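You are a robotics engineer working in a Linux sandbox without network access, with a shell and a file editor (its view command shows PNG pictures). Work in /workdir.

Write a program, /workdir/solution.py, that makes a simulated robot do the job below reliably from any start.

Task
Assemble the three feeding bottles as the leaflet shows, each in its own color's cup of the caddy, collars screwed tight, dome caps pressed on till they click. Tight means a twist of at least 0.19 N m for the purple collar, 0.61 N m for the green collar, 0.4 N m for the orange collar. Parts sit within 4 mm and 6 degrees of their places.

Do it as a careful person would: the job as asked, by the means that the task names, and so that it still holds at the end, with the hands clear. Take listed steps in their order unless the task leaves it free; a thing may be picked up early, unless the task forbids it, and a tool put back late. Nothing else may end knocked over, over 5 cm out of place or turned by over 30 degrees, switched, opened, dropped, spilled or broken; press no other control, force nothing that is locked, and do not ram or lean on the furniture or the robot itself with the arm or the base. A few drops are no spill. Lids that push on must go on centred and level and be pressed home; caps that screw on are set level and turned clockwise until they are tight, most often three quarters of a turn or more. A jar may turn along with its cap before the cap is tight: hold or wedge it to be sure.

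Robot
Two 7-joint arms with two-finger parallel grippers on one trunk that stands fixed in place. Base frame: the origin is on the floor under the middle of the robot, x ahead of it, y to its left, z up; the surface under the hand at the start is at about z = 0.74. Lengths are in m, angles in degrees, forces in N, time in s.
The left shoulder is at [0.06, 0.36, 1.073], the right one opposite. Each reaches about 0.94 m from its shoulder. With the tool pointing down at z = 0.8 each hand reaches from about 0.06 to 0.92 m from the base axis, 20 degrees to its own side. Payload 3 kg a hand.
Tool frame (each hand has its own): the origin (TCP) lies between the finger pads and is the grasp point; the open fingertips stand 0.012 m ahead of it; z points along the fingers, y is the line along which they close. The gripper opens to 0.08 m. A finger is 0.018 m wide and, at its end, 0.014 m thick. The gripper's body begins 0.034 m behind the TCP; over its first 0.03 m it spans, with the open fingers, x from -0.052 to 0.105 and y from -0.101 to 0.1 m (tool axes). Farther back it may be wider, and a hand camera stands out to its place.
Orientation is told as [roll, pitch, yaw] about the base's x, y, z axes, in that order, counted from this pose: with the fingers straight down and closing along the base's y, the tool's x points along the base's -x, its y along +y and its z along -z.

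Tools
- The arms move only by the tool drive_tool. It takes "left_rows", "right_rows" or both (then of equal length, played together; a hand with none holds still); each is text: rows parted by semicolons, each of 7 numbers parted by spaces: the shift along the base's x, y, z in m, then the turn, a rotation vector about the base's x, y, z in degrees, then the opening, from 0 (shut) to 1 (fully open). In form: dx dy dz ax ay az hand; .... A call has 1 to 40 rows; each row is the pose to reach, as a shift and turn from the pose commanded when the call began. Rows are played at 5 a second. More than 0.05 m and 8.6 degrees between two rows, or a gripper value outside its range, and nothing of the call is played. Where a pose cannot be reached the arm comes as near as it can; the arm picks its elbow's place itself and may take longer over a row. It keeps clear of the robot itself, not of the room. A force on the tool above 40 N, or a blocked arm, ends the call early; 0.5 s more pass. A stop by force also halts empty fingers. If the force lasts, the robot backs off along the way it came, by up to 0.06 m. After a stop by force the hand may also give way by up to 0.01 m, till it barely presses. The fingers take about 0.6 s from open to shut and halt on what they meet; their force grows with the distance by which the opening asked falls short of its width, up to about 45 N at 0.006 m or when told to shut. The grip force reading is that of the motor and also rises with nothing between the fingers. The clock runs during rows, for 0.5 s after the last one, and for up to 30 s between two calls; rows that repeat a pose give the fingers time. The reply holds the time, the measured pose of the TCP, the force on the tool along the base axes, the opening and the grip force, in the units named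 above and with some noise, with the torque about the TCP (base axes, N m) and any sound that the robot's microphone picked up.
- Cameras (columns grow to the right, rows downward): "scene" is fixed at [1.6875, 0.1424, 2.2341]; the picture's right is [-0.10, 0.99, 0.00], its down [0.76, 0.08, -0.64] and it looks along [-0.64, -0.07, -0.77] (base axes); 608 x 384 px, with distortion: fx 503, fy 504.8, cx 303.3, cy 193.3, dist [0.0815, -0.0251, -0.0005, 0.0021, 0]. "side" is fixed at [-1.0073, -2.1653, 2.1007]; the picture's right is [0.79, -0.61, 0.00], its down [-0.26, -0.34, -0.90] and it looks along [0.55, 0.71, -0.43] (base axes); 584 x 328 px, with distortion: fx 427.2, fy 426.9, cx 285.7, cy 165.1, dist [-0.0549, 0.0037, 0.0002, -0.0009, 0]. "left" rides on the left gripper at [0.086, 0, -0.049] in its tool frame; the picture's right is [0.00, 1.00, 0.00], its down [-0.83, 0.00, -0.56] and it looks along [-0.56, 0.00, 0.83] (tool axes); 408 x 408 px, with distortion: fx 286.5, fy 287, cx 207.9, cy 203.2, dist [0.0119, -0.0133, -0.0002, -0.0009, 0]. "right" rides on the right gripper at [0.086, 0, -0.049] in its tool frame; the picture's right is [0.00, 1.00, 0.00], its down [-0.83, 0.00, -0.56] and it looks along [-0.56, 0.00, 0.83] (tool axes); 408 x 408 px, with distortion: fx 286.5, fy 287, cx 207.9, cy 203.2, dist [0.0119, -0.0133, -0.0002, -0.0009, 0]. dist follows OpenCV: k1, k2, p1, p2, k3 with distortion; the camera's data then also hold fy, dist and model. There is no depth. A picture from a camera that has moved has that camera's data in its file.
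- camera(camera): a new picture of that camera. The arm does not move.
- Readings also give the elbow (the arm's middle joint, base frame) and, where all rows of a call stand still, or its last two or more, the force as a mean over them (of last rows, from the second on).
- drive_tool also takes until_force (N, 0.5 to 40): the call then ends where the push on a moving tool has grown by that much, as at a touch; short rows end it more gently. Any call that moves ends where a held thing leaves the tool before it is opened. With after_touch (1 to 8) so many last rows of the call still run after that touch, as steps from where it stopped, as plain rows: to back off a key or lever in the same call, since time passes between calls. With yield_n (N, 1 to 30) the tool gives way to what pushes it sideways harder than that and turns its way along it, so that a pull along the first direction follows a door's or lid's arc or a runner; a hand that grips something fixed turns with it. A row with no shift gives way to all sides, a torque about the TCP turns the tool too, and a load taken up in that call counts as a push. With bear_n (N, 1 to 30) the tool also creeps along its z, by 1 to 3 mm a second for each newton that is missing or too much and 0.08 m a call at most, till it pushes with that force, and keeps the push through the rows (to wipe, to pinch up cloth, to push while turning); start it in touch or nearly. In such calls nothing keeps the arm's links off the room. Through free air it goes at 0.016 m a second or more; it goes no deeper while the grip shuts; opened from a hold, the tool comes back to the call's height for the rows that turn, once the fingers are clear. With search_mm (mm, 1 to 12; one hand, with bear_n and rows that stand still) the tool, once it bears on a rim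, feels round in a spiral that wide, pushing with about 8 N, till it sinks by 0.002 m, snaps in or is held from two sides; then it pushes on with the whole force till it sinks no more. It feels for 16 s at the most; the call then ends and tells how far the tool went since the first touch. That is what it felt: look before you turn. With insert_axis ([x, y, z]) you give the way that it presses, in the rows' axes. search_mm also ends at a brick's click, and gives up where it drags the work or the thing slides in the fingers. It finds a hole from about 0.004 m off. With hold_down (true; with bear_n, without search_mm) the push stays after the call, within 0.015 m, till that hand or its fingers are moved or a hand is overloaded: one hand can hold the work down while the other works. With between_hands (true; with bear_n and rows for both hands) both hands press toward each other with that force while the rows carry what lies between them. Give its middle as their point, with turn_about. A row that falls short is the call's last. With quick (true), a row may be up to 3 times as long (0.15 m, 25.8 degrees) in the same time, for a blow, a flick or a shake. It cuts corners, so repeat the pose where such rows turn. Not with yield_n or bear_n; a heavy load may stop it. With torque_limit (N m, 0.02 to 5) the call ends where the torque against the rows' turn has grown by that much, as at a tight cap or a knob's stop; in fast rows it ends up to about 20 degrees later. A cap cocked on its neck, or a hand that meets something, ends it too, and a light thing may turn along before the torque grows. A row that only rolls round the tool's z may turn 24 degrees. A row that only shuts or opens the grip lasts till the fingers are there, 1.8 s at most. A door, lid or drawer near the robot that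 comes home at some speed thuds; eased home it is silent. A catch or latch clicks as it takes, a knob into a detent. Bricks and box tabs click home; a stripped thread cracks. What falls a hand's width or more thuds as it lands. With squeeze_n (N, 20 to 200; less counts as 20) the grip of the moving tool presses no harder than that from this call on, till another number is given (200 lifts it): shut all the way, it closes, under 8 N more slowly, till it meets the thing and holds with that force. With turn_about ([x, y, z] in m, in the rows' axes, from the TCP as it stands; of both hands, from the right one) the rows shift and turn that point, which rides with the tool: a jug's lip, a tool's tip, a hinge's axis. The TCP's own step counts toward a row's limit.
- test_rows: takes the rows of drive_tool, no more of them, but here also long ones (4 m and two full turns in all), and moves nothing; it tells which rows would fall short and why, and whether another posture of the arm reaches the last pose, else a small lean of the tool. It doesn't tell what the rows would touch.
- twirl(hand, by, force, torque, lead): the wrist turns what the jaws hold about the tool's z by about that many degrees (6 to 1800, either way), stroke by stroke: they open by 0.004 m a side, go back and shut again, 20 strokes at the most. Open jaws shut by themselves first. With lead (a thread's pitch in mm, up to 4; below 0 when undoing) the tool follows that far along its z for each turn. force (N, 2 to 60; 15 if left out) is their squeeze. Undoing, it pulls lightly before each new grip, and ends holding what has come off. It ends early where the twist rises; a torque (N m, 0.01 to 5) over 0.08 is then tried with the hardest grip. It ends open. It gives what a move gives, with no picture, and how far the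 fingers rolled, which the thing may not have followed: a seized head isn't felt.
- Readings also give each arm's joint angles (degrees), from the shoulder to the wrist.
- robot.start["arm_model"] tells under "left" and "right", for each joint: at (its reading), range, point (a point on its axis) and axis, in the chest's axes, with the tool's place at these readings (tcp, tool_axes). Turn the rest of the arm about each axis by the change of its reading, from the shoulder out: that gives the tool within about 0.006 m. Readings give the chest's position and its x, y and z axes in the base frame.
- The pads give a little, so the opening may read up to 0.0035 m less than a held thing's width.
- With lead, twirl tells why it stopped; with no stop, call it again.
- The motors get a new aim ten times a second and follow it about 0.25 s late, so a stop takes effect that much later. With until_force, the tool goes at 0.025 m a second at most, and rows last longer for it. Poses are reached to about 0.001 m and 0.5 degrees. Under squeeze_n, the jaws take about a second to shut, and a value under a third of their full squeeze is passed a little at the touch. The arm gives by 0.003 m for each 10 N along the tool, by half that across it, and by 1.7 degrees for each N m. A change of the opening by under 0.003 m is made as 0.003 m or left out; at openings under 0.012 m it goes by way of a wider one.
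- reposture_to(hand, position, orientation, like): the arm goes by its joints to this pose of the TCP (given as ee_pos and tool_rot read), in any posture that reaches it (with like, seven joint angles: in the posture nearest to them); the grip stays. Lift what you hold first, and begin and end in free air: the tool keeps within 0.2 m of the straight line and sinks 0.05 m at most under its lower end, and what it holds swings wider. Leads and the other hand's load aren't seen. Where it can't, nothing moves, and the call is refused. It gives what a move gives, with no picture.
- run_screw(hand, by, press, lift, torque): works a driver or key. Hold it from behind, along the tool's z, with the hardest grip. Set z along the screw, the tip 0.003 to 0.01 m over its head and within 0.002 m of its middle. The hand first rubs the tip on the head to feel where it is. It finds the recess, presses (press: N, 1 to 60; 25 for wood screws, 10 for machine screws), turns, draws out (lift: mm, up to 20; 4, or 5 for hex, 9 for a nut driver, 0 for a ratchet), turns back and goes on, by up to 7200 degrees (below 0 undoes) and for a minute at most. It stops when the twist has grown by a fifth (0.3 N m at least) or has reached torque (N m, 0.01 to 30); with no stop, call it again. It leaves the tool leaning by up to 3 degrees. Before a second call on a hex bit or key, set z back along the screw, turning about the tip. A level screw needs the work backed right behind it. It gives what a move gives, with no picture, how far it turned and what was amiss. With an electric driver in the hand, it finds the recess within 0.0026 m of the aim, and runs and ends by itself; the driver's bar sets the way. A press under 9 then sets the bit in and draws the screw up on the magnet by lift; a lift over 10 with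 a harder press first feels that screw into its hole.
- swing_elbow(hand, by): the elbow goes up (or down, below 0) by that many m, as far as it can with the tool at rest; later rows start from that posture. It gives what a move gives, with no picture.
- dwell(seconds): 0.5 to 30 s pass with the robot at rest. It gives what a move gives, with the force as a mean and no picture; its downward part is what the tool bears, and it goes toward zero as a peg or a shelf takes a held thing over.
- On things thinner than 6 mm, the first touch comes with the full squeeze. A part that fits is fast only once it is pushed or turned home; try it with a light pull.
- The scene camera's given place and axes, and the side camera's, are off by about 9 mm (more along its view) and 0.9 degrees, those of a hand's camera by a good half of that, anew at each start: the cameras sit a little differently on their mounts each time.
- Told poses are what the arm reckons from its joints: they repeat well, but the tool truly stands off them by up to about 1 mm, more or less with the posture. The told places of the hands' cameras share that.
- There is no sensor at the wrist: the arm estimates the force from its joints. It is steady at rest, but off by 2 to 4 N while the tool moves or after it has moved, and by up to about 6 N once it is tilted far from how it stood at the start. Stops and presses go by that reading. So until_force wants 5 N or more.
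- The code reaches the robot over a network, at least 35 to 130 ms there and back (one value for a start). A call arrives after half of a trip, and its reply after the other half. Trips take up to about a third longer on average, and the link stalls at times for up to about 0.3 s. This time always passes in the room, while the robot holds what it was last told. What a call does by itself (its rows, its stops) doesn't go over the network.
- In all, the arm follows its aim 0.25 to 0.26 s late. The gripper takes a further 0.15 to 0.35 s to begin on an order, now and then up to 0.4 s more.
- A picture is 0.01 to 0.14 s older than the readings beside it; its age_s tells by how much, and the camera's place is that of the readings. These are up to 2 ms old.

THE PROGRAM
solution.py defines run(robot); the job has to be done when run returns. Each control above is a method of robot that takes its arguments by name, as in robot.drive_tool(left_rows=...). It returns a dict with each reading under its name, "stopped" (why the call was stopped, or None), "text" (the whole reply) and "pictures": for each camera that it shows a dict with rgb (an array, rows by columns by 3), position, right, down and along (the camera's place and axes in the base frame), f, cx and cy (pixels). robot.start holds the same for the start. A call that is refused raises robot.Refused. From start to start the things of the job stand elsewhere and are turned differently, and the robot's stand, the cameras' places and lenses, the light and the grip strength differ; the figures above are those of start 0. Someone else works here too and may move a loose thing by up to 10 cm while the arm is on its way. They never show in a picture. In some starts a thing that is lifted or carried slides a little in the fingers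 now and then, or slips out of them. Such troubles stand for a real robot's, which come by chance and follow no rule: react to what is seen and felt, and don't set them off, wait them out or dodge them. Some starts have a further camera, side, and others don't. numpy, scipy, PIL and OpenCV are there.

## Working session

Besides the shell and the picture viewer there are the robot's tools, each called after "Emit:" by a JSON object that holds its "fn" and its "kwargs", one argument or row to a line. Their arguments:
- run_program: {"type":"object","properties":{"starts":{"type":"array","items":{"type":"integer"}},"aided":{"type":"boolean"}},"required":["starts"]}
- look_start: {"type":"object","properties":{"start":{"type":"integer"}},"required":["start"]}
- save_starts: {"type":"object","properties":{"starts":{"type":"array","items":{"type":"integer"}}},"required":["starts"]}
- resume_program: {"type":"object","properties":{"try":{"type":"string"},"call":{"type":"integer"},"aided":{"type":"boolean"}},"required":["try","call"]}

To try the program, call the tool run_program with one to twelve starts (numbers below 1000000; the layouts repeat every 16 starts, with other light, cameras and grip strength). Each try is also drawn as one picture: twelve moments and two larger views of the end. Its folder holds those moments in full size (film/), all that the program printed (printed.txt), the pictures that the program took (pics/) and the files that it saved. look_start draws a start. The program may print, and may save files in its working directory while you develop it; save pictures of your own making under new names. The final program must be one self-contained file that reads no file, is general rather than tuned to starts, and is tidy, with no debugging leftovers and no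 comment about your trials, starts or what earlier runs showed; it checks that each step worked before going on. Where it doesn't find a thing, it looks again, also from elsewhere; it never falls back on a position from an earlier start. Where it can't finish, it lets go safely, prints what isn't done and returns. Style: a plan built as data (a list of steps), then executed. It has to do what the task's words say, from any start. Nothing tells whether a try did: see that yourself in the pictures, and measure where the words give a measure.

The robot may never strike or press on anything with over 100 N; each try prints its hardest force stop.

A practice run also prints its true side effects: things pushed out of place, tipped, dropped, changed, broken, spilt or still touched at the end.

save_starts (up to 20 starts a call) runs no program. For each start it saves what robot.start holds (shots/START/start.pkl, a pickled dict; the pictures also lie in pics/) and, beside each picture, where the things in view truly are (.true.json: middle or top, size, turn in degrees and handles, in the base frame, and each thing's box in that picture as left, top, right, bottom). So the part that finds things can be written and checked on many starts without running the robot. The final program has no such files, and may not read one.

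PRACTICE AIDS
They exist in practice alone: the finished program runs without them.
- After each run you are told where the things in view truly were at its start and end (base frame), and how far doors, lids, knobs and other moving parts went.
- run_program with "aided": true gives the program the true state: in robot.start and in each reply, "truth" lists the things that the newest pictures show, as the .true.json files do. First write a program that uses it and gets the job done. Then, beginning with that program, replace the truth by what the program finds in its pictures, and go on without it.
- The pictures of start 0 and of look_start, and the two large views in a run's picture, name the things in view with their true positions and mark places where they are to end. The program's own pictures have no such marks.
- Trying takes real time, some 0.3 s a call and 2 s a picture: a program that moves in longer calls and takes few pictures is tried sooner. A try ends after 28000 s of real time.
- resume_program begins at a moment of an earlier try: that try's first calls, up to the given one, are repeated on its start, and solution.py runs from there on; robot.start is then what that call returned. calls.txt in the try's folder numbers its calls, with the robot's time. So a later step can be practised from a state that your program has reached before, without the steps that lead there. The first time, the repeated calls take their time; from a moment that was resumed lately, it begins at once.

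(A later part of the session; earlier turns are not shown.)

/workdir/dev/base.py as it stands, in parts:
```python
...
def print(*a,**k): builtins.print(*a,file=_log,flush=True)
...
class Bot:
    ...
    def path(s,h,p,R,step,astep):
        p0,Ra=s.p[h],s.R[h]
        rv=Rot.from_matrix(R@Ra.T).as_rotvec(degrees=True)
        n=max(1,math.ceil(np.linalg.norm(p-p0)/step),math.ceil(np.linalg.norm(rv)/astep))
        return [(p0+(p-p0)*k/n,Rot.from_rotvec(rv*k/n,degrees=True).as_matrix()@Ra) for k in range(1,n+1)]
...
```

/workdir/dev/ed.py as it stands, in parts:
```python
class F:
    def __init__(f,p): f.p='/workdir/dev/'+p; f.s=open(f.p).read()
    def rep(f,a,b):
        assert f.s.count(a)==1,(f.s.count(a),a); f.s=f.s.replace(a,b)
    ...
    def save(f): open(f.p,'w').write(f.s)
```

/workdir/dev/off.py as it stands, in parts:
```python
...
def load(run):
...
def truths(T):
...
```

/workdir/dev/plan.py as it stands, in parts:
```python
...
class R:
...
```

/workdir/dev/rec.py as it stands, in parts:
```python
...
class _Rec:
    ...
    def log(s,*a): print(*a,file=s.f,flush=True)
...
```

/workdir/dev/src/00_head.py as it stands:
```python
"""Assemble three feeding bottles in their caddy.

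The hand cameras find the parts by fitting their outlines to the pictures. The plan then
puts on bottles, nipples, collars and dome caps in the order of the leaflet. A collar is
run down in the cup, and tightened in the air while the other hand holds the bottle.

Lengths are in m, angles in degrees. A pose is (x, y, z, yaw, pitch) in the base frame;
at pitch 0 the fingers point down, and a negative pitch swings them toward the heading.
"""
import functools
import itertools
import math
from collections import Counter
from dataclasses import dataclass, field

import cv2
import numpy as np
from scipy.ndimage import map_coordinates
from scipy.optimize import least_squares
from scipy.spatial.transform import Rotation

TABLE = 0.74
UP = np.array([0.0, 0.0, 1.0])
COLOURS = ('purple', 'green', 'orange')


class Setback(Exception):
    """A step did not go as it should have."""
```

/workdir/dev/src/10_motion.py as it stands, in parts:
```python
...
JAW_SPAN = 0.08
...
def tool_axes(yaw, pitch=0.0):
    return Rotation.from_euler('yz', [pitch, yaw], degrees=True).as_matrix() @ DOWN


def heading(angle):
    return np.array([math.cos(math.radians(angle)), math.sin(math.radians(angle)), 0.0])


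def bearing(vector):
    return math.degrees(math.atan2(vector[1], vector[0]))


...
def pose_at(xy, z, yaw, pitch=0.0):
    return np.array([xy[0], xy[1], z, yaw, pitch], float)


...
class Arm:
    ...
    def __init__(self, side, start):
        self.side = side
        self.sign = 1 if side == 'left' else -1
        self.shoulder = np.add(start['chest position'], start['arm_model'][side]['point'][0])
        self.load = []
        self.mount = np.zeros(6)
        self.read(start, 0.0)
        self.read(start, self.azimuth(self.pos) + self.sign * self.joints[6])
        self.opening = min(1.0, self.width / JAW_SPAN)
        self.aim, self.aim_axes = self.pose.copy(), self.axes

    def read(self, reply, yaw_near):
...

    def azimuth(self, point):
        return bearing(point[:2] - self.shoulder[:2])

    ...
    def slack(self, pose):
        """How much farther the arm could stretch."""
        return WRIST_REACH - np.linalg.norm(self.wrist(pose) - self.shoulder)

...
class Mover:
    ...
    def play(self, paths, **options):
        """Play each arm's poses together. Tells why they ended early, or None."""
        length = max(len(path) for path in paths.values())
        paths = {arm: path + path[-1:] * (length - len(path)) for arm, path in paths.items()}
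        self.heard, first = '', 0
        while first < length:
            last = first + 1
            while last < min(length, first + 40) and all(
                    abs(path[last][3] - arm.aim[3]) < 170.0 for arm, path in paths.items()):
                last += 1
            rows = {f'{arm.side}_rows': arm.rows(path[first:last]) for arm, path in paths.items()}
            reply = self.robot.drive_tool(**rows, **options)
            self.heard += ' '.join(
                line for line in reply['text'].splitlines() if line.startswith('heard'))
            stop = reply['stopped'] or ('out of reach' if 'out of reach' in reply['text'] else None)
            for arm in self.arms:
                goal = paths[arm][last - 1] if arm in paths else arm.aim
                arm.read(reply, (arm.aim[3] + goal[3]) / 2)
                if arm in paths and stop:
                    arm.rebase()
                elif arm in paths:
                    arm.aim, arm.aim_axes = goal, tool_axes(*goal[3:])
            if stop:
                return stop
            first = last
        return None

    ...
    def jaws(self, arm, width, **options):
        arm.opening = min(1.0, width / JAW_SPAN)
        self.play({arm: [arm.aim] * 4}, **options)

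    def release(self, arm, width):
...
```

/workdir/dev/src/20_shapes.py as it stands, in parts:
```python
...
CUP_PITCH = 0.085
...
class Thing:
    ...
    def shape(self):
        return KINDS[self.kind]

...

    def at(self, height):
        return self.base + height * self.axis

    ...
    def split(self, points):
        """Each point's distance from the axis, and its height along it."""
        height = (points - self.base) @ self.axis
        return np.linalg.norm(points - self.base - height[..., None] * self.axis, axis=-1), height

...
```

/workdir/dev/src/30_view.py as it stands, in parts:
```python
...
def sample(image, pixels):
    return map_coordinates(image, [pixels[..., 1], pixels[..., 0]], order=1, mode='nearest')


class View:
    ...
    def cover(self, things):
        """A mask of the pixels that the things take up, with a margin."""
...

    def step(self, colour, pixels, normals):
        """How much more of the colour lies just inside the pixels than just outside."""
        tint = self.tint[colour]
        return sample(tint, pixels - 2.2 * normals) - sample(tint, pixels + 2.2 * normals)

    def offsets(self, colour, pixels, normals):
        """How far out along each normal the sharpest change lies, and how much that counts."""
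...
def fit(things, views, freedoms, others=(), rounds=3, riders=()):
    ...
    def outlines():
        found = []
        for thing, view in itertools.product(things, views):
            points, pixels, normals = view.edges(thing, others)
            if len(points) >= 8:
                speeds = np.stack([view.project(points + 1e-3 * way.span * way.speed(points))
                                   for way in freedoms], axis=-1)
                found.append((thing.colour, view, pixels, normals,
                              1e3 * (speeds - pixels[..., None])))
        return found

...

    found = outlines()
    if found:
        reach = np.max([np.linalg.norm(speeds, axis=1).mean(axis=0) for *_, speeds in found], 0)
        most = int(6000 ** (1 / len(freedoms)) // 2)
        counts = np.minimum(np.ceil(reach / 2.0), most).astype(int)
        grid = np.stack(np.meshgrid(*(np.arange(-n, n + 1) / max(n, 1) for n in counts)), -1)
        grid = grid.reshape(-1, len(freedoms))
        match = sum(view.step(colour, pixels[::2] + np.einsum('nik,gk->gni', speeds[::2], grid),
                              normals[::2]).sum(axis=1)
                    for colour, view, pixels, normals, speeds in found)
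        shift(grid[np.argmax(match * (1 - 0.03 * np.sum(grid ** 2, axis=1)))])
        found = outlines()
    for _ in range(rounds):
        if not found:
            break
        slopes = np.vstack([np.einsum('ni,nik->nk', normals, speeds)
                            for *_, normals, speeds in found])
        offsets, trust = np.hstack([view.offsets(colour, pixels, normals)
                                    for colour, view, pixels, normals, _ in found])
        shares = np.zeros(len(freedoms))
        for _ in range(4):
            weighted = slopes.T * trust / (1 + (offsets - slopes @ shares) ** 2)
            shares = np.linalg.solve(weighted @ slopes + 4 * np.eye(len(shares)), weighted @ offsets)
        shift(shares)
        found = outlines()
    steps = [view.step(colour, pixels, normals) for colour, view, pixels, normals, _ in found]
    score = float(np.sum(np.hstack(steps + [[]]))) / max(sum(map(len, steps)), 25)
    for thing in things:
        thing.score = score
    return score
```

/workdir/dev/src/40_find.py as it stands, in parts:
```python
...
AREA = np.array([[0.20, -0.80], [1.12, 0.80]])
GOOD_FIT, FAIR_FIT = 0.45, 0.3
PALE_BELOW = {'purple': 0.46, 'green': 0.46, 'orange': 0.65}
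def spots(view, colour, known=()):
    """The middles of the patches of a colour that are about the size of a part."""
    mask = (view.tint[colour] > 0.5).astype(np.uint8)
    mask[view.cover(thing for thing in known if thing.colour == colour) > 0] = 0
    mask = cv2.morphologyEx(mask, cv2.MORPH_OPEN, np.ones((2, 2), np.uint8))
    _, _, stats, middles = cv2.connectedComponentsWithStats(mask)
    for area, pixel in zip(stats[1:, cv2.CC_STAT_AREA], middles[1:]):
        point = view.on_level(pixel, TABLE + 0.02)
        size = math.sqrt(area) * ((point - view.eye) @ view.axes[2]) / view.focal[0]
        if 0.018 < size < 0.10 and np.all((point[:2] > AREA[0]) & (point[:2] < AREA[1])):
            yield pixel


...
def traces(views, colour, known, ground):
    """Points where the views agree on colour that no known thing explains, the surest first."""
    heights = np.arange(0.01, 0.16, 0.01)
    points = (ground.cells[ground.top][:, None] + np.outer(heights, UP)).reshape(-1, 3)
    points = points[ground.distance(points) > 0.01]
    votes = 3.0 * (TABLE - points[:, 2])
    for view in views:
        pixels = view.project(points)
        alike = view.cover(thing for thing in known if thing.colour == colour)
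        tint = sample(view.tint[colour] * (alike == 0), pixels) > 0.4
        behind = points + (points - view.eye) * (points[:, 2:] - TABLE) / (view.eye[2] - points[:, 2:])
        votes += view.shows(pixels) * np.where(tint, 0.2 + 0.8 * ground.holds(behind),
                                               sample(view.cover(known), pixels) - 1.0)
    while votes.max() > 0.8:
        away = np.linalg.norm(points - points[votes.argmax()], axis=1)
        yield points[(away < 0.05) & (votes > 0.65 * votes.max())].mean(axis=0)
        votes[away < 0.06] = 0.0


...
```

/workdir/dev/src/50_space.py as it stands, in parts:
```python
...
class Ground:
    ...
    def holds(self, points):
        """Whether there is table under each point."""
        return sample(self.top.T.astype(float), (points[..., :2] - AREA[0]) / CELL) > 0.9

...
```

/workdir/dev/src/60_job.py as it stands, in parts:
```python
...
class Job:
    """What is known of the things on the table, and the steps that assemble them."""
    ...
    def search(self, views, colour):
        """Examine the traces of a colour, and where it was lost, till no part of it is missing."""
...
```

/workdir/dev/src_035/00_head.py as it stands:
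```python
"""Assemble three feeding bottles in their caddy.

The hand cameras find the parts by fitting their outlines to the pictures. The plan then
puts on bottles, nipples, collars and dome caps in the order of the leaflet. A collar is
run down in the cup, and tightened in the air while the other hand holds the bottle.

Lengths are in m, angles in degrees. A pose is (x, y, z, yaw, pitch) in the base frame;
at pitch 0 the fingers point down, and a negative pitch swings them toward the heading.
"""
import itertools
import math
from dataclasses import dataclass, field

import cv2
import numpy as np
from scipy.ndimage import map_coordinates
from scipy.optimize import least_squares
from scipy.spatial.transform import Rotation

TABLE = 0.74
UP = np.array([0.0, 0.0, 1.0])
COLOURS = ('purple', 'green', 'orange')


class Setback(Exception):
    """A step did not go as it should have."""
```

```bash
cd /workdir/dev; cp -r src src_039; cat > /tmp/e.py <<'EOF'
import sys; sys.path.insert(0,'/workdir/dev')
from ed import F
f=F('src/00_head.py')
f.rep("import functools\n","import contextlib\nimport functools\n")
f.save()

f=F('src/10_motion.py')
f.rep("        self.load = []\n","        self.load, self.origin = [], None     # what it holds, and where it took it\n")
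f.rep("""                    arm.aim, arm.aim_axes = goal, tool_axes(*goal[3:])
            if stop:
""","""                    arm.aim, arm.aim_axes = goal, tool_axes(*goal[3:])
            if not stop and any(arm.load and not arm.holds() for arm in paths):
                stop = 'the hand has lost its load'
            if stop:
""")
f.rep("""    def azimuth(self, point):""","""    def holds(self):
        return bool(self.load) and self.width > 0.008

    def azimuth(self, point):""")
f.rep("""        arm.opening = min(1.0, width / JAW_SPAN)
        self.play({arm: [arm.aim] * 4}, **options)
""","""        \"\"\"Drive the fingers to a width; once more if a jolt has halted them.\"\"\"
        arm.opening = min(1.0, width / JAW_SPAN)
        if self.play({arm: [arm.aim] * 4}, **options):
            self.play({arm: [arm.aim] * 4}, **options)
""")
f.save()

f=F('src/20_shapes.py')
f.rep("""    def at(self, height):""","""    def has(self, colour):
        return colour == self.colour or (self.kind, colour) == ('assembly', 'orange')

    def at(self, height):""")
f.rep("""1e-12)



def""","""1e-12)


def""")
f.save()

f=F('src/30_view.py')
f.rep('''    def step(self, colour, pixels, normals):
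        """How much more of the colour lies just inside the pixels than just outside."""
        tint = self.tint[colour]
        return sample(tint, pixels - 2.2 * normals) - sample(tint, pixels + 2.2 * normals)
''','''    def step(self, colour, pixels, normals, depths=(2.2,)):
        """How much more of the colour lies just inside the pixels than just outside."""
        tint = self.tint[colour]
        inside = np.max([sample(tint, pixels - depth * normals) for depth in depths], axis=0)
        return inside - sample(tint, pixels + 2.2 * normals)
''')
f.rep("found.append((thing.colour, view, pixels, normals,\n                              1e3 * (speeds - pixels[..., None])))","found.append((thing, view, pixels, normals, 1e3 * (speeds - pixels[..., None])))")
f.rep("""        match = sum(view.step(colour, pixels[::2] + np.einsum('nik,gk->gni', speeds[::2], grid),
                              normals[::2]).sum(axis=1)
                    for colour, view, pixels, normals, speeds in found)""","""        match = sum(view.step(thing.colour, pixels[::2] + np.einsum('nik,gk->gni', speeds[::2], grid),
                              normals[::2]).sum(axis=1)
                    for thing, view, pixels, normals, speeds in found)""")
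f.rep("""view.offsets(colour, pixels, normals)
                                    for colour, view, pixels, normals, _ in found])""","""view.offsets(thing.colour, pixels, normals)
                                    for thing, view, pixels, normals, _ in found])""")
f.rep("""    steps = [view.step(colour, pixels, normals) for colour, view, pixels, normals, _ in found]
    score = float(np.sum(np.hstack(steps + [[]]))) / max(sum(map(len, steps)), 25)
""","""    steps = [view.step(thing.colour, pixels, normals, (2.2, 5.0) if thing.shape.sleeve else (2.2,))
             for thing, view, pixels, normals, _ in found]
    score = float(np.sum(np.hstack(steps + [[]]))) / max(sum(map(len, steps)), 25 * len(views))
""")
f.save()

f=F('src/40_find.py')
f.rep("GOOD_FIT, FAIR_FIT = 0.45, 0.3","GOOD_FIT, FAIR_FIT = 0.45, 0.25")
f.rep("mask[view.cover(thing for thing in known if thing.colour == colour) > 0] = 0","mask[view.cover(thing for thing in known if thing.has(colour)) > 0] = 0")
f.rep("alike = view.cover(thing for thing in known if thing.colour == colour)","alike = view.cover(thing for thing in known if thing.has(colour))")
f.save()
EOF
python /tmp/e.py; grep -n "examine" /workdir/runs/039_*/log.txt | sed -E 's/ +/ /g' | cut -c15-175 | head -60
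```

```text
039_start11/log.txt:137: -- examine True green [ 0.47 -0.27 0.755] green bottle [ 0.4565 -0.2487 0.74 ] lean=0.0 s=0.83 err=[0.5 1.3 0. ] tilt=0
039_start11/log.txt:226: -- examine True orange [ 0.691 -0.38 0.771] orange bottle [ 0.7161 -0.387 0.768 ] lean=90.0 s=0.94 err=[-0.1 0.9 0. ] tilt=90
039_start11/log.txt:263: -- examine True orange [ 0.68 -0.459 0.78 ] orange bottle [ 0.6797 -0.459 0.74 ] lean=0.0 s=0.50 err=[0.7 1. 0. ] tilt=0
039_start11/log.txt:451: -- examine True purple [ 0.523 -0.062 0.761] purple collar [ 0.5281 -0.0604 0.7638] lean=180.0 s=0.92 err=[ 0.1 1.6 -0.1] tilt=180
039_start11/log.txt:519: -- examine True purple [0.422 0.14 0.768] purple collar [0.4321 0.1415 0.767 ] lean=90.0 s=0.96 err=[-0.8 -0.4 1. ] tilt=90
039_start11/log.txt:566: -- examine True purple [0.42 0.059 0.752] purple collar [0.419 0.0614 0.74 ] lean=0.0 s=0.98 err=[-1. -0.6 -0.1] tilt=0
039_start11/log.txt:985: -- examine True purple [ 0.649 -0.002 0.837] purple assembly [ 0.5981 -0.0426 0.7685] lean=40.5 s=0.78 err=[-0. 1.1 0.9] tilt=41
039_start11/log.txt:1192: -- examine True purple [ 0.401 -0.041 0.78 ] purple assembly [ 0.402 -0.0375 0.74 ] lean=0.0 s=0.74 err=[-0. 1.5 0. ] tilt=0
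039_start12/log.txt:137: -- examine True purple [0.472 0.065 0.771] purple bottle [0.5071 0.0942 0.768 ] lean=90.0 s=0.76 err=[-0.2 -0.4 0. ] tilt=90
039_start12/log.txt:150: -- examine True purple [ 0.385 -0.011 0.762] purple dome [ 0.3921 -0.0096 0.74 ] lean=0.0 s=0.89 err=[ 2.1 -0.6 0.5] tilt=0
039_start12/log.txt:193: -- examine True purple [0.5 0.261 0.768] purple bottle [0.5178 0.2953 0.7701] lean=90.2 s=0.92 err=[-0.8 0.3 2.9] tilt=90
039_start12/log.txt:228: -- examine True purple [0.501 0.259 0.78 ] purple bottle [0.5017 0.2575 0.74 ] lean=0.0 s=0.73 err=[-0.3 0.5 0. ] tilt=0
039_start12/log.txt:317: -- examine True green [ 0.693 -0.028 0.789] green bottle [ 0.63 -0.0604 0.7912] lean=78.5 s=0.90 err=[ 1.9 -0.8 -0.2] tilt=78
039_start12/log.txt:392: -- examine True green [0.47 0.24 0.755] green bottle [0.4569 0.2199 0.74 ] lean=0.0 s=0.74 err=[-1.1 -0.1 0. ] tilt=0
039_start12/log.txt:805: -- examine False green [0.96 0.15 0.75] 
039_start12/log.txt:819: -- examine False green [ 0.66 -0.052 0.77 ] 
039_start12/log.txt:828: -- examine False green [ 0.857 -0.45 0.857] 
039_start12/log.txt:860: -- examine False green [ 0.203 -0.681 0.769] 
039_start12/log.txt:869: -- examine False green [ 0.204 -0.605 0.786] 
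039_start12/log.txt:880: -- examine True green [ 1.01 -0.635 0.77 ] green collar [ 1.0377 -0.6326 0.7869] lean=86.3 s=0.72 err=[-3921.8 -5064.3 760.6] tilt=90
039_start12/log.txt:916: -- examine False green [ 0.835 -0.665 0.79 ] 
039_start12/log.txt:925: -- examine True green [ 1.035 -0.644 0.77 ] green collar [ 1.0631 -0.6366 0.767 ] lean=90.0 s=0.66 err=[-3894.1 -5068.5 740. ] tilt=90
039_start12/log.txt:961: -- examine True green [ 1.063 -0.649 0.77 ] green collar [ 1.0627 -0.6354 0.767 ] lean=90.0 s=0.66 err=[-3894.4 -5067.3 740. ] tilt=90
039_start12/log.txt:997: -- examine True green [ 1.063 -0.647 0.77 ] green collar [ 1.0615 -0.635 0.767 ] lean=90.0 s=0.67 err=[-3895.7 -5066.9 740. ] tilt=90
039_start12/log.txt:1032: -- examine True green [ 1.061 -0.647 0.77 ] green collar [ 1.0624 -0.6344 0.767 ] lean=90.0 s=0.65 err=[-3894.8 -5066.3 740. ] tilt=90
039_start12/log.txt:1067: -- examine True green [ 1.062 -0.646 0.77 ] green collar [ 1.0634 -0.6344 0.767 ] lean=90.0 s=0.66 err=[-3893.9 -5066.3 740. ] tilt=90
039_start12/log.txt:1104: -- examine True green [ 1.063 -0.646 0.77 ] green collar [ 1.0628 -0.6345 0.767 ] lean=90.0 s=0.68 err=[-3894.4 -5066.4 740. ] tilt=90
039_start12/log.txt:1140: -- examine True green [ 1.063 -0.646 0.77 ] green collar [ 1.0621 -0.6346 0.767 ] lean=90.0 s=0.66 err=[-3895.1 -5066.5 740. ] tilt=90
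039_start15/log.txt:278: -- examine True orange [0.69 0.04 0.859] nipple [0.6852 0.0349 0.8657] lean=177.7 s=0.77 err=[ -0.4 -0.8 -28.9] tilt=0
039_start2/log.txt:189: -- examine True green [ 0.617 -0.036 0.759] green bottle [ 0.6214 -0.0341 0.74 ] lean=0.0 s=0.81 err=[ 1.4 -0.1 0. ] tilt=0
039_start2/log.txt:550: -- examine True orange [ 0.674 -0.071 0.753] nipple [ 0.6747 -0.0716 0.74 ] lean=0.0 s=0.95 err=[1.7 0.4 0.6] tilt=0
039_start2/log.txt:741: -- examine True green [0.904 0.128 0.756] green assembly [0.8187 0.1468 0.8354] lean=129.3 s=0.79 err=[0.7 0.7 0.9] tilt=130
039_start2/log.txt:820: -- examine True green [0.594 0.349 0.775] green assembly [0.6588 0.428 0.768 ] lean=90.0 s=0.88 err=[0.3 0.7 1. ] tilt=91
039_start2/log.txt:895: -- examine True green [0.639 0.399 0.78 ] green assembly [0.6408 0.4034 0.74 ] lean=0.0 s=0.63 err=[-0.2 0.4 0. ] tilt=0
039_start2/log.txt:1129: -- examine True orange [0.661 0.158 0.762] orange dome [0.6598 0.1587 0.74 ] lean=0.0 s=0.80 err=[-0.2 0.7 0.5] tilt=0
039_start2/log.txt:1138: -- examine True orange [0.697 0.112 0.759] orange collar [0.7009 0.1137 0.74 ] lean=0.0 s=0.98 err=[-0.1 0.7 -0.1] tilt=0
039_start3/log.txt:168: -- examine True green [ 0.682 -0.513 0.762] green bottle [ 0.6859 -0.5158 0.74 ] lean=0.0 s=0.65 err=[ 0.9 -0.8 0. ] tilt=0
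039_start3/log.txt:285: -- examine True orange [ 0.711 -0.217 0.785] orange bottle [ 0.6815 -0.2763 0.7783] lean=60.9 s=0.83 err=[ 1.7 -1.2 1. ] tilt=61
039_start3/log.txt:325: -- examine True orange [ 0.6 -0.46 0.759] orange bottle [ 0.5544 -0.4535 0.768 ] lean=90.0 s=0.93 err=[ 1.5 -0.4 0. ] tilt=90
039_start3/log.txt:396: -- examine False orange [ 0.593 -0.454 0.761] 
039_start3/log.txt:407: -- examine False orange [0.961 0.117 0.767] 
039_start3/log.txt:439: -- examine False orange [ 0.593 -0.455 0.759] 
039_start3/log.txt:472: -- examine False orange [ 0.593 -0.454 0.761] 
039_start3/log.txt:485: -- examine False orange [0.956 0.107 0.777] 
039_start3/log.txt:517: -- examine False orange [ 0.593 -0.455 0.758] 
039_start3/log.txt:550: -- examine False orange [ 0.593 -0.454 0.761] 
039_start3/log.txt:563: -- examine False orange [0.96 0.116 0.768] 
039_start3/log.txt:595: -- examine False orange [ 0.594 -0.455 0.758] 
039_start3/log.txt:628: -- examine False orange [ 0.593 -0.454 0.761] 
039_start3/log.txt:641: -- examine False orange [0.961 0.117 0.767] 
039_start3/log.txt:673: -- examine False orange [ 0.593 -0.455 0.759] 
039_start3/log.txt:706: -- examine False orange [ 0.593 -0.454 0.761] 
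039_start3/log.txt:719: -- examine False orange [0.96 0.116 0.768] 
039_start3/log.txt:751: -- examine False orange [ 0.594 -0.455 0.758] 
039_start3/log.txt:784: -- examine False orange [ 0.593 -0.454 0.761] 
039_start3/log.txt:797: -- examine False orange [0.96 0.116 0.768] 
039_start3/log.txt:829: -- examine False orange [ 0.594 -0.455 0.758] 
039_start3/log.txt:862: -- examine False orange [ 0.593 -0.454 0.761] 
039_start3/log.txt:875: -- examine False orange [0.961 0.117 0.767] 
039_start3/log.txt:907: -- examine False orange [ 0.58 -0.4 0.82] 
```

```bash
cd /workdir/dev; cat > /tmp/c.py <<'EOF'
import sys; sys.path.insert(0,'/workdir/dev'); sys.argv=['x','[]']
import os; os.chdir('/workdir/dev')
import io,contextlib
with contextlib.redirect_stdout(io.StringIO()): exec(open('plan.py').read())
for n in range(16):
    T={}
    for f in glob.glob(f'/workdir/shots/{n}/pics/*.true.json'):
        d=json.load(open(f)); d=d if isinstance(d,list) else d['things']
        for t in d: T[(t['name'],tuple(t.get('centre',t.get('middle'))))]=dict(t,centre=t.get('centre',t.get('middle')),tilt=0)
    T=list(T.values()); j=Job(R(n)); th=truths(T); cups=[t for t in th if t.kind=='cup']
    def sl(row): return min(max(a.slack(pose_at(p,TABLE+0.185,0.)) for a in j.arms) for p in row)
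    s0=sl([c.base for c in cups]); o=''
    if s0<0.02:
        m=cups[1].base; al=bearing(cups[2].base-cups[0].base)
        for far in (0.02,0.035,0.045,0.07):
            b=max((sl([m+far*heading(w)+(k-1)*CUP_PITCH*heading(al+t) for k in range(3)]),w,t) for w in range(120,241,10) for t in range(-24,25,4)); o+=f' {far}:{b[0]*1000:.0f}({b[2]})'
    print(n,f'{s0*1000:.0f}',o)
EOF
python /tmp/c.py; grep -h -A14 "== press_home" /workdir/runs/034_start14/log.txt | head -12 | cut -c1-110;  grep -h -B4 "== press_home" /workdir/runs/034_start14/log.txt | head -4 | cut -c1-110
```

```text
0 66 
1 54 
2 -62  0.02:-15(-20) 0.035:0(-20) 0.045:10(-20) 0.07:34(-20)
3 127 
4 261 
5 95 
6 312 
7 55 
8 24 
9 17  0.02:37(24) 0.035:52(24) 0.045:62(24) 0.07:87(24)
10 35 
11 152 
12 49 
13 74 
14 192 
15 92 
== press_home left
#550 [847] L 4r p=[0.5853, 0.0597, 0.8868] r=[-0.3, -0.1, -29.5] F=[0.8, 0.5, 2.4] Tz=-0.13 w=0.0494 q=[-2, 28
#551 [848] L 2r p=[0.5855, 0.0595, 0.8865] r=[-0.2, -0.2, -29.5] F=[1.1, 0.3, 5.0] Tz=-0.14 w=0.0494 q=[-2, 28
#552 [849] L 2r p=[0.5858, 0.0592, 0.8862] r=[-0.1, -0.2, -29.5] F=[0.7, 0.3, 8.8] Tz=-0.14 w=0.0494 q=[-2, 28
#553 [850] L 2r p=[0.5857, 0.0595, 0.8859] r=[-0.2, -0.4, -29.5] F=[0.9, 0.0, 12.8] Tz=-0.15 w=0.0494 q=[-2, 2
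#554 [851] L 2r p=[0.5855, 0.0593, 0.8854] r=[0.0, -0.4, -29.5] F=[-0.2, 0.4, 17.6] Tz=-0.13 w=0.0494 q=[-1, 2
    >> heard: snap
#555 [852] L 2r p=[0.5848, 0.0603, 0.8857] r=[-0.3, -0.2, -29.6] F=[2.2, -1.2, 2.2] Tz=-0.2 w=0.0494 q=[-2, 28
#556 [854] L 4r p=[0.5848, 0.0603, 0.8857] r=[-0.3, -0.2, -29.5] F=[1.9, -1.0, 1.3] Tz=-0.19 w=0.0533 q=[-2, 2
#557 [856] L 4r p=[0.5848, 0.0603, 0.8857] r=[-0.3, -0.2, -29.5] F=[2.0, -1.2, 1.4] Tz=-0.19 w=0.0654 q=[-2, 2
#558 [857] L 2r p=[0.585, 0.0601, 0.936] r=[-0.3, -0.3, -29.5] F=[1.2, -0.9, -1.5] Tz=-0.14 w=0.0654 q=[-4, 23
#559 pic 78 left
#547 [843] L 4r p=[0.5843, 0.0606, 0.8998] r=[-0.3, -0.1, -29.5] F=[0.1, 0.9, -0.8] Tz=-0.18 w=0.0496 q=[-3, 2
#548 [844] L 4r p=[0.5851, 0.0593, 0.8994] r=[-0.3, -0.1, -29.5] F=[0.3, -0.2, -2.5] Tz=-0.22 w=0.0496 q=[-2, 
#549 [846] L 5r p=[0.5853, 0.0596, 0.8867] r=[-0.3, -0.1, -29.5] F=[0.7, 0.3, 3.0] Tz=-0.14 w=0.0496 q=[-2, 28
    >> stopped in row 5 (left hand): touch
```

```bash
cd /workdir; python - <<'EOF'
import re,glob
for f in sorted(glob.glob('runs/0*/log.txt')):
    L=open(f).read().split('\n'); out=[]
    for i,l in enumerate(L):
        if l.startswith('== press_home'):
            F=[];ok=False
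            for m in L[i+1:i+22]:
                if 'snap' in m: ok=True;break
                if m.startswith(('==','  --')) or 'pic' in m: break
                g=re.search(r'F=\[[^,]*,[^,]*, ([^]]*)\]',m)
                if g: F.append(float(g.group(1)))
            out.append(f"{max(F or [0]):.0f}{'' if ok else 'X'}")
    if out: print(f[5:17],*out,end=' | ')
EOF
```

```text
025_start1/l 20 21 | 027_start0/l 14 17 24 | 027_start3/l 25 20 | 027_start4/l 23 | 029_start2/l 16 19 24 | 029_start3/l 20 16 | 029_start5/l 15 24 18 | 029_start6/l 12 17 12 | 029_start7/l 14 14 22 | 029_start8/l 14 27 25 | 034_start13/ 23 16 23 | 034_start14/ 18 12 16 | 034_start15/ 12 15 24 | 034_start9/l 12 38X 15 | 035_start1/l 18 22 | 035_start12/ 16 19 | 035_start4/l 20 19 22 | 035_start6/l 18 21 | 039_start11/ 21 18 | 039_start12/ 36X 18 | 039_start2/l 19 | 039_start3/l 20 | 039_start5/l 16 26 20 | 
```

```bash
cd /workdir; for r in 034_start9:2 039_start12:1; do f=runs/${r%:*}/log.txt; n=$(grep -n '== press_home' $f | sed -n "${r#*:}p" | cut -d: -f1); sed -n "$((n-3)),$((n+17))p" $f | sed -E 's/ q=\[[^]]*\]//; s/ r=\[[^]]*\]//' | cut -c1-125 | awk 'NR<7||NR>11'; echo; done
```

```text
#626 [918] R 4r p=[0.756, -0.0025, 0.8979] F=[-0.9, -2.2, 0.7] Tz=-0.27 w=0.0495 
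#627 [920] R 5r p=[0.7561, -0.0025, 0.8929] F=[-2.2, -0.3, 3.3] Tz=-0.24 w=0.0495 {'until_force': 6.0}
    >> stopped in row 3 (right hand): touch
== press_home right
#628 [921] R 4r p=[0.7561, -0.0025, 0.8929] F=[-2.2, -0.4, 3.0] Tz=-0.23 w=0.0493 {'squeeze_n': 200}
#629 [922] R 2r p=[0.7562, -0.0025, 0.8928] F=[-2.6, -0.6, 5.9] Tz=-0.24 w=0.0493 
#635 [928] R 2r p=[0.7574, -0.0017, 0.889] F=[-2.1, -1.9, 20.4] Tz=-0.21 w=0.0493 
#636 [929] R 2r p=[0.7577, -0.0017, 0.8889] F=[-3.8, -2.6, 24.5] Tz=-0.24 w=0.0493 
#637 [930] R 2r p=[0.7582, -0.0014, 0.8889] F=[-4.5, -3.5, 26.5] Tz=-0.29 w=0.0493 
#638 [931] R 2r p=[0.7586, -0.0008, 0.8881] F=[-4.0, -4.0, 29.6] Tz=-0.29 w=0.0493 
#639 [932] R 2r p=[0.7588, -0.0011, 0.8869] F=[-3.3, -3.3, 31.7] Tz=-0.31 w=0.0496 
#640 [933] R 2r p=[0.7589, -0.001, 0.8869] F=[-2.3, -2.1, 34.8] Tz=-0.24 w=0.0496 
#641 [934] R 2r p=[0.7589, -0.0011, 0.8869] F=[-3.0, -2.7, 38.2] Tz=-0.25 w=0.0496 
#642 [935] R 4r p=[0.7558, -0.0019, 0.8878] F=[1.8, -0.2, 3.7] Tz=-0.2 w=0.0496 
#643 [936] R 4r p=[0.7557, -0.0023, 0.8868] F=[-0.1, -0.2, 0.3] Tz=-0.03 w=0.0536 
#644 [938] R 4r p=[0.7557, -0.0023, 0.8868] F=[-0.1, -0.2, 0.4] Tz=-0.02 w=0.0655 

#931 [1584] R 4r p=[0.5746, -0.0514, 0.8984] F=[1.5, -0.2, -1.9] Tz=-0.16 w=0.0487 
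#932 [1586] R 5r p=[0.5746, -0.0513, 0.8932] F=[1.1, -0.7, -0.3] Tz=-0.09 w=0.0487 {'until_force': 6.0}
    >> stopped in row 3 (right hand): touch
== press_home right
#933 [1587] R 4r p=[0.5746, -0.0513, 0.8932] F=[1.0, -0.8, -0.5] Tz=-0.09 w=0.0485 {'squeeze_n': 200}
#934 [1588] R 2r p=[0.5747, -0.0511, 0.8931] F=[0.7, -0.8, 2.8] Tz=-0.06 w=0.0484 
#940 [1594] R 2r p=[0.5776, -0.0492, 0.8895] F=[1.7, -0.6, 23.7] Tz=-0.04 w=0.0482 
#941 [1595] R 2r p=[0.5779, -0.0495, 0.8894] F=[1.0, -1.0, 27.7] Tz=-0.03 w=0.0482 
#942 [1596] R 2r p=[0.5784, -0.0488, 0.8866] F=[1.9, -0.9, 27.3] Tz=-0.11 w=0.0486 
#943 [1596] R 2r p=[0.5787, -0.049, 0.8861] F=[1.2, -1.6, 29.8] Tz=-0.03 w=0.0487 
#944 [1597] R 2r p=[0.5793, -0.0494, 0.884] F=[2.6, -3.3, 30.0] Tz=-0.06 w=0.0493 
#945 [1598] R 2r p=[0.5793, -0.0494, 0.8839] F=[1.4, -3.8, 36.3] Tz=-0.03 w=0.0494 
#946 [1600] R 4r p=[0.5757, -0.0506, 0.885] F=[4.3, 0.4, 2.3] Tz=-0.12 w=0.0484 
#947 [1602] R 4r p=[0.575, -0.0505, 0.8843] F=[2.9, -0.7, -0.5] Tz=-0.09 w=0.0522 
#948 [1604] R 4r p=[0.575, -0.0506, 0.8843] F=[2.9, -0.7, -0.4] Tz=-0.09 w=0.0643 
#949 [1605] R 2r p=[0.5751, -0.0512, 0.9364] F=[2.3, 0.2, -1.0] Tz=-0.05 w=0.0643 
```

```bash
cd /workdir; python - <<'EOF'
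import re,glob
for f in sorted(glob.glob('runs/0[23]*/log.txt')):
    L=open(f).read().split('\n'); out=[]
    for i,l in enumerate(L):
        if l.startswith('== press_home'):
            F=[];ok=False;Z=[]
            for k,m in enumerate(L[i+1:i+22]):
                if 'snap' in m: ok=True;break
                if m.startswith(('==','  --')) or 'pic' in m: break
                g=re.search(r'p=\[[^,]*,[^,]*, ([^]]*)\].*F=\[[^,]*,[^,]*, ([^]]*)\]',m)
                if g: F.append(float(g.group(2))); Z.append((float(g.group(1))-0.88)*1000)
            e=next((re.search(r'err=\[([^]]*)\] tilt=(\d+)',m) for m in L[i:i+30] if 'check_seat' in m),None)
            h=next((re.search(r'in tool \[([^]]*)\] \[([^]]*)\]',m) for m in L[i::-1] if 'see_held' in m),None)
            out.append(f"{Z[0]:.1f}>{Z[-1]:.1f} {max(F):.0f}N{'' if ok else 'XX'} "+(f"e{e.group(1).split()[2]}/{e.group(2)}" if e else '')+(f" h{h.group(1).split()[2]}" if h else ''))
    if out: print(f[5:16],' | '.join(out))
EOF
ls runs/034_start9; grep -n -i "dome" runs/034_start9/*.txt | grep -v log.txt | head
```

```text
025_start1/ 12.5>4.7 20N e-0.8/0 h25.9 | 12.5>6.4 21N e-0.8/0 h26.
027_start0/ 7.0>5.4 14N e-0.8/0 h24.8 | 12.5>5.8 17N e-0.8/0 h25.8 | 7.9>6.3 24N e-0.8/0 h26.
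027_start3/ 7.3>5.9 25N e-0.8/0 h24.6 | 13.0>6.0 20N e-0.8/0 h24.7
027_start4/ 12.8>5.3 23N e-0.8/0 h27.3
029_start2/ 8.2>6.9 16N e-0.8/0 h25.8 | 9.5>5.9 19N e-0.8/0 h24.5 | 11.5>5.6 24N e-0.8/0 h24.7
029_start3/ 6.5>5.2 20N  h23.9 | 7.4>6.1 16N  h25.3
029_start5/ 12.7>6.7 15N e-0.8/0 h26. | 13.0>6.3 24N e-0.8/0 h25.1 | 7.4>6.0 18N e-0.8/0 h25.1
029_start6/ 8.3>7.0 12N e-0.8/0 h25.9 | 6.9>5.5 17N e-0.8/0 h24.4 | 12.8>5.6 12N e-0.8/0 h27.6
029_start7/ 7.3>5.7 14N e-0.8/0 h25.2 | 7.6>6.3 14N e-0.8/0 h25.6 | 12.6>5.8 22N e-0.8/0 h25.2
029_start8/ 12.7>6.3 14N e-0.8/0 h27.5 | 7.9>6.4 27N e-0.8/0 h25.6 | 6.7>5.4 25N e-0.8/0 h24.4
034_start13 12.5>6.2 23N e-0.8/0 h24.8 | 12.2>5.4 16N e-0.8/0 h25.9 | 10.5>9.1 23N e-0.8/0 h28.1
034_start14 6.8>5.4 18N e-0.8/0 h25.6 | 12.9>5.1 12N e-0.8/0 h26.7 | 7.2>5.7 16N e-0.8/0 h24.7
034_start15 13.8>6.6 12N e-0.8/0 h25.8 | 7.5>6.0 15N e-0.8/0 h25.2 | 7.5>6.2 24N e-0.8/0 h24.5
034_start9/ 7.5>6.1 12N e-0.8/0 h25.2 | 12.9>59.6 38NXX e-1.8/0 h24.1 | 7.5>6.2 15N e-0.8/0 h26.
035_start1/ 12.0>5.5 18N e-0.8/0 h27.2 | 11.5>5.1 22N e-0.8/0 h24.4
035_start12 6.6>5.3 16N e-0.8/0 h24. | 6.9>5.2 19N e-0.8/0 h24.7
035_start4/ 7.4>6.0 20N e-0.8/0 h24.8 | 12.9>3.9 19N e-0.8/0 h27.9 | 7.7>6.3 22N e-0.8/0 h25.1
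035_start6/ 7.5>6.2 18N e-0.8/0 h24.6 | 13.2>4.7 21N e-0.8/0 h28.6
039_start11 6.5>5.2 21N e-0.8/0 h23.8 | 6.4>5.1 18N e-0.8/0 h24.1
039_start12 13.2>56.4 36NXX e-1.8/0 h24.6 | 7.3>5.8 18N e-0.8/0 h25.2
039_start2/ 12.9>5.9 19N e-0.8/0 h23.8
039_start3/ 7.5>6.0 20N e0.7/0 h24.2
039_start5/ 8.0>6.6 16N e-0.8/0 h26. | 7.7>6.2 26N e-0.8/0 h24.4 | 7.4>6.1 20N e-0.8/0 h25.5
calls.txt
film
film.png
log.txt
pics
printed.txt
shots.pkl
solution.py
```

```bash
cd /workdir; python - <<'EOF'
import re,glob,numpy as np
for f in sorted(glob.glob('runs/03[459]*/log.txt')):
    L=open(f).read().split('\n')
    for i,l in enumerate(L):
        if l.startswith('== press_home'):
            P=[]
            for k,m in enumerate(L[i+1:i+22]):
                if 'snap' in m: break
                if m.startswith(('==','  --')) or 'pic' in m or 'w=0.05' in m: break
                g=re.search(r'p=\[([^]]*)\].*F=\[([^]]*)\]',m)
                if g: P.append(np.array((g.group(1)+','+g.group(2)).split(','),float))
            s=next(re.search(r'err=\[([^]]*)\]',m).group(1).split() for m in L[i::-1] if 'sight' in m)
            h=next(re.search(r'err=\[([^]]*)\].*in tool \[[^]]*\] \[([^]]*)\]',m) for m in L[i::-1] if 'see_held' in m)
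            try: e=np.array(s,float)[:2]-np.array(h.group(1).split(),float)[:2]
            except: e=[0,0]
            print(f[5:16],f'off {np.hypot(*e):.1f}',' '.join(f'{(p[2]-0.88)*1000:.1f}/{p[5]:.0f}' for p in P) if P[0][2]>0.889 else 'A')
EOF
```

```text
034_start13 off 0.2 12.5/1 10.4/2 7.9/2 7.5/4 7.1/8 6.9/13 6.7/16 6.6/19 6.2/23
034_start13 off 0.6 12.2/1 9.9/2 7.5/1 6.7/4 6.5/8 6.3/12 5.4/16
034_start13 off 0.2 10.5/2 10.2/5 9.9/10 9.8/14 9.7/18 9.1/23
034_start14 off 0.4 A
034_start14 off 2.2 12.9/0 12.7/4 12.5/9 12.2/12 6.3/7 6.0/12 5.1/12
034_start14 off 0.3 A
034_start15 off 0.5 13.8/-2 11.0/-2 8.6/-2 7.8/2 7.6/5 7.4/8 6.6/12
034_start15 off 1.2 A
034_start15 off 0.7 A
034_start9/ off 0.4 A
034_start9/ off 0.9 12.9/3 12.8/6 12.7/10 12.0/11 9.9/12 9.1/13 9.0/17 9.0/20 8.9/24 8.9/26 8.1/30 6.9/32 6.9/35 6.9/38 7.8/4
034_start9/ off 0.9 A
035_start1/ off 1.8 12.0/1 10.1/-0 9.1/2 8.4/5 7.9/9 6.4/11 6.1/13 5.5/18
035_start1/ off 0.6 11.5/-1 9.5/-0 8.0/2 7.5/6 6.4/8 6.3/11 6.2/14 6.2/17 6.0/21 5.1/22
035_start12 off 0.9 A
035_start12 off 0.3 A
035_start4/ off 1.2 A
035_start4/ off 2.7 12.9/3 12.8/6 12.5/12 12.4/15 12.3/19 9.6/17 3.9/12
035_start4/ off 0.8 A
035_start6/ off 0.6 A
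035_start6/ off 2.0 13.2/-0 13.0/2 12.7/8 12.8/12 12.5/16 11.4/21 4.7/13
039_start11 off 1.1 A
039_start11 off 0.8 A
039_start12 off 0.8 13.2/-0 13.1/3 13.1/8 12.3/11 11.8/14 11.1/17 11.0/23 9.5/24 9.4/28 6.6/27 6.1/30 4.0/30 3.9/36 5.0/2
039_start12 off 0.6 A
039_start2/ off 0.7 12.9/-0 10.2/-0 7.3/-0 6.9/3 6.8/6 6.6/10 6.5/13 6.5/16 5.9/19
039_start3/ off 1.4 A
039_start5/ off 0.8 A
039_start5/ off 1.8 A
039_start5/ off 0.9 A
```

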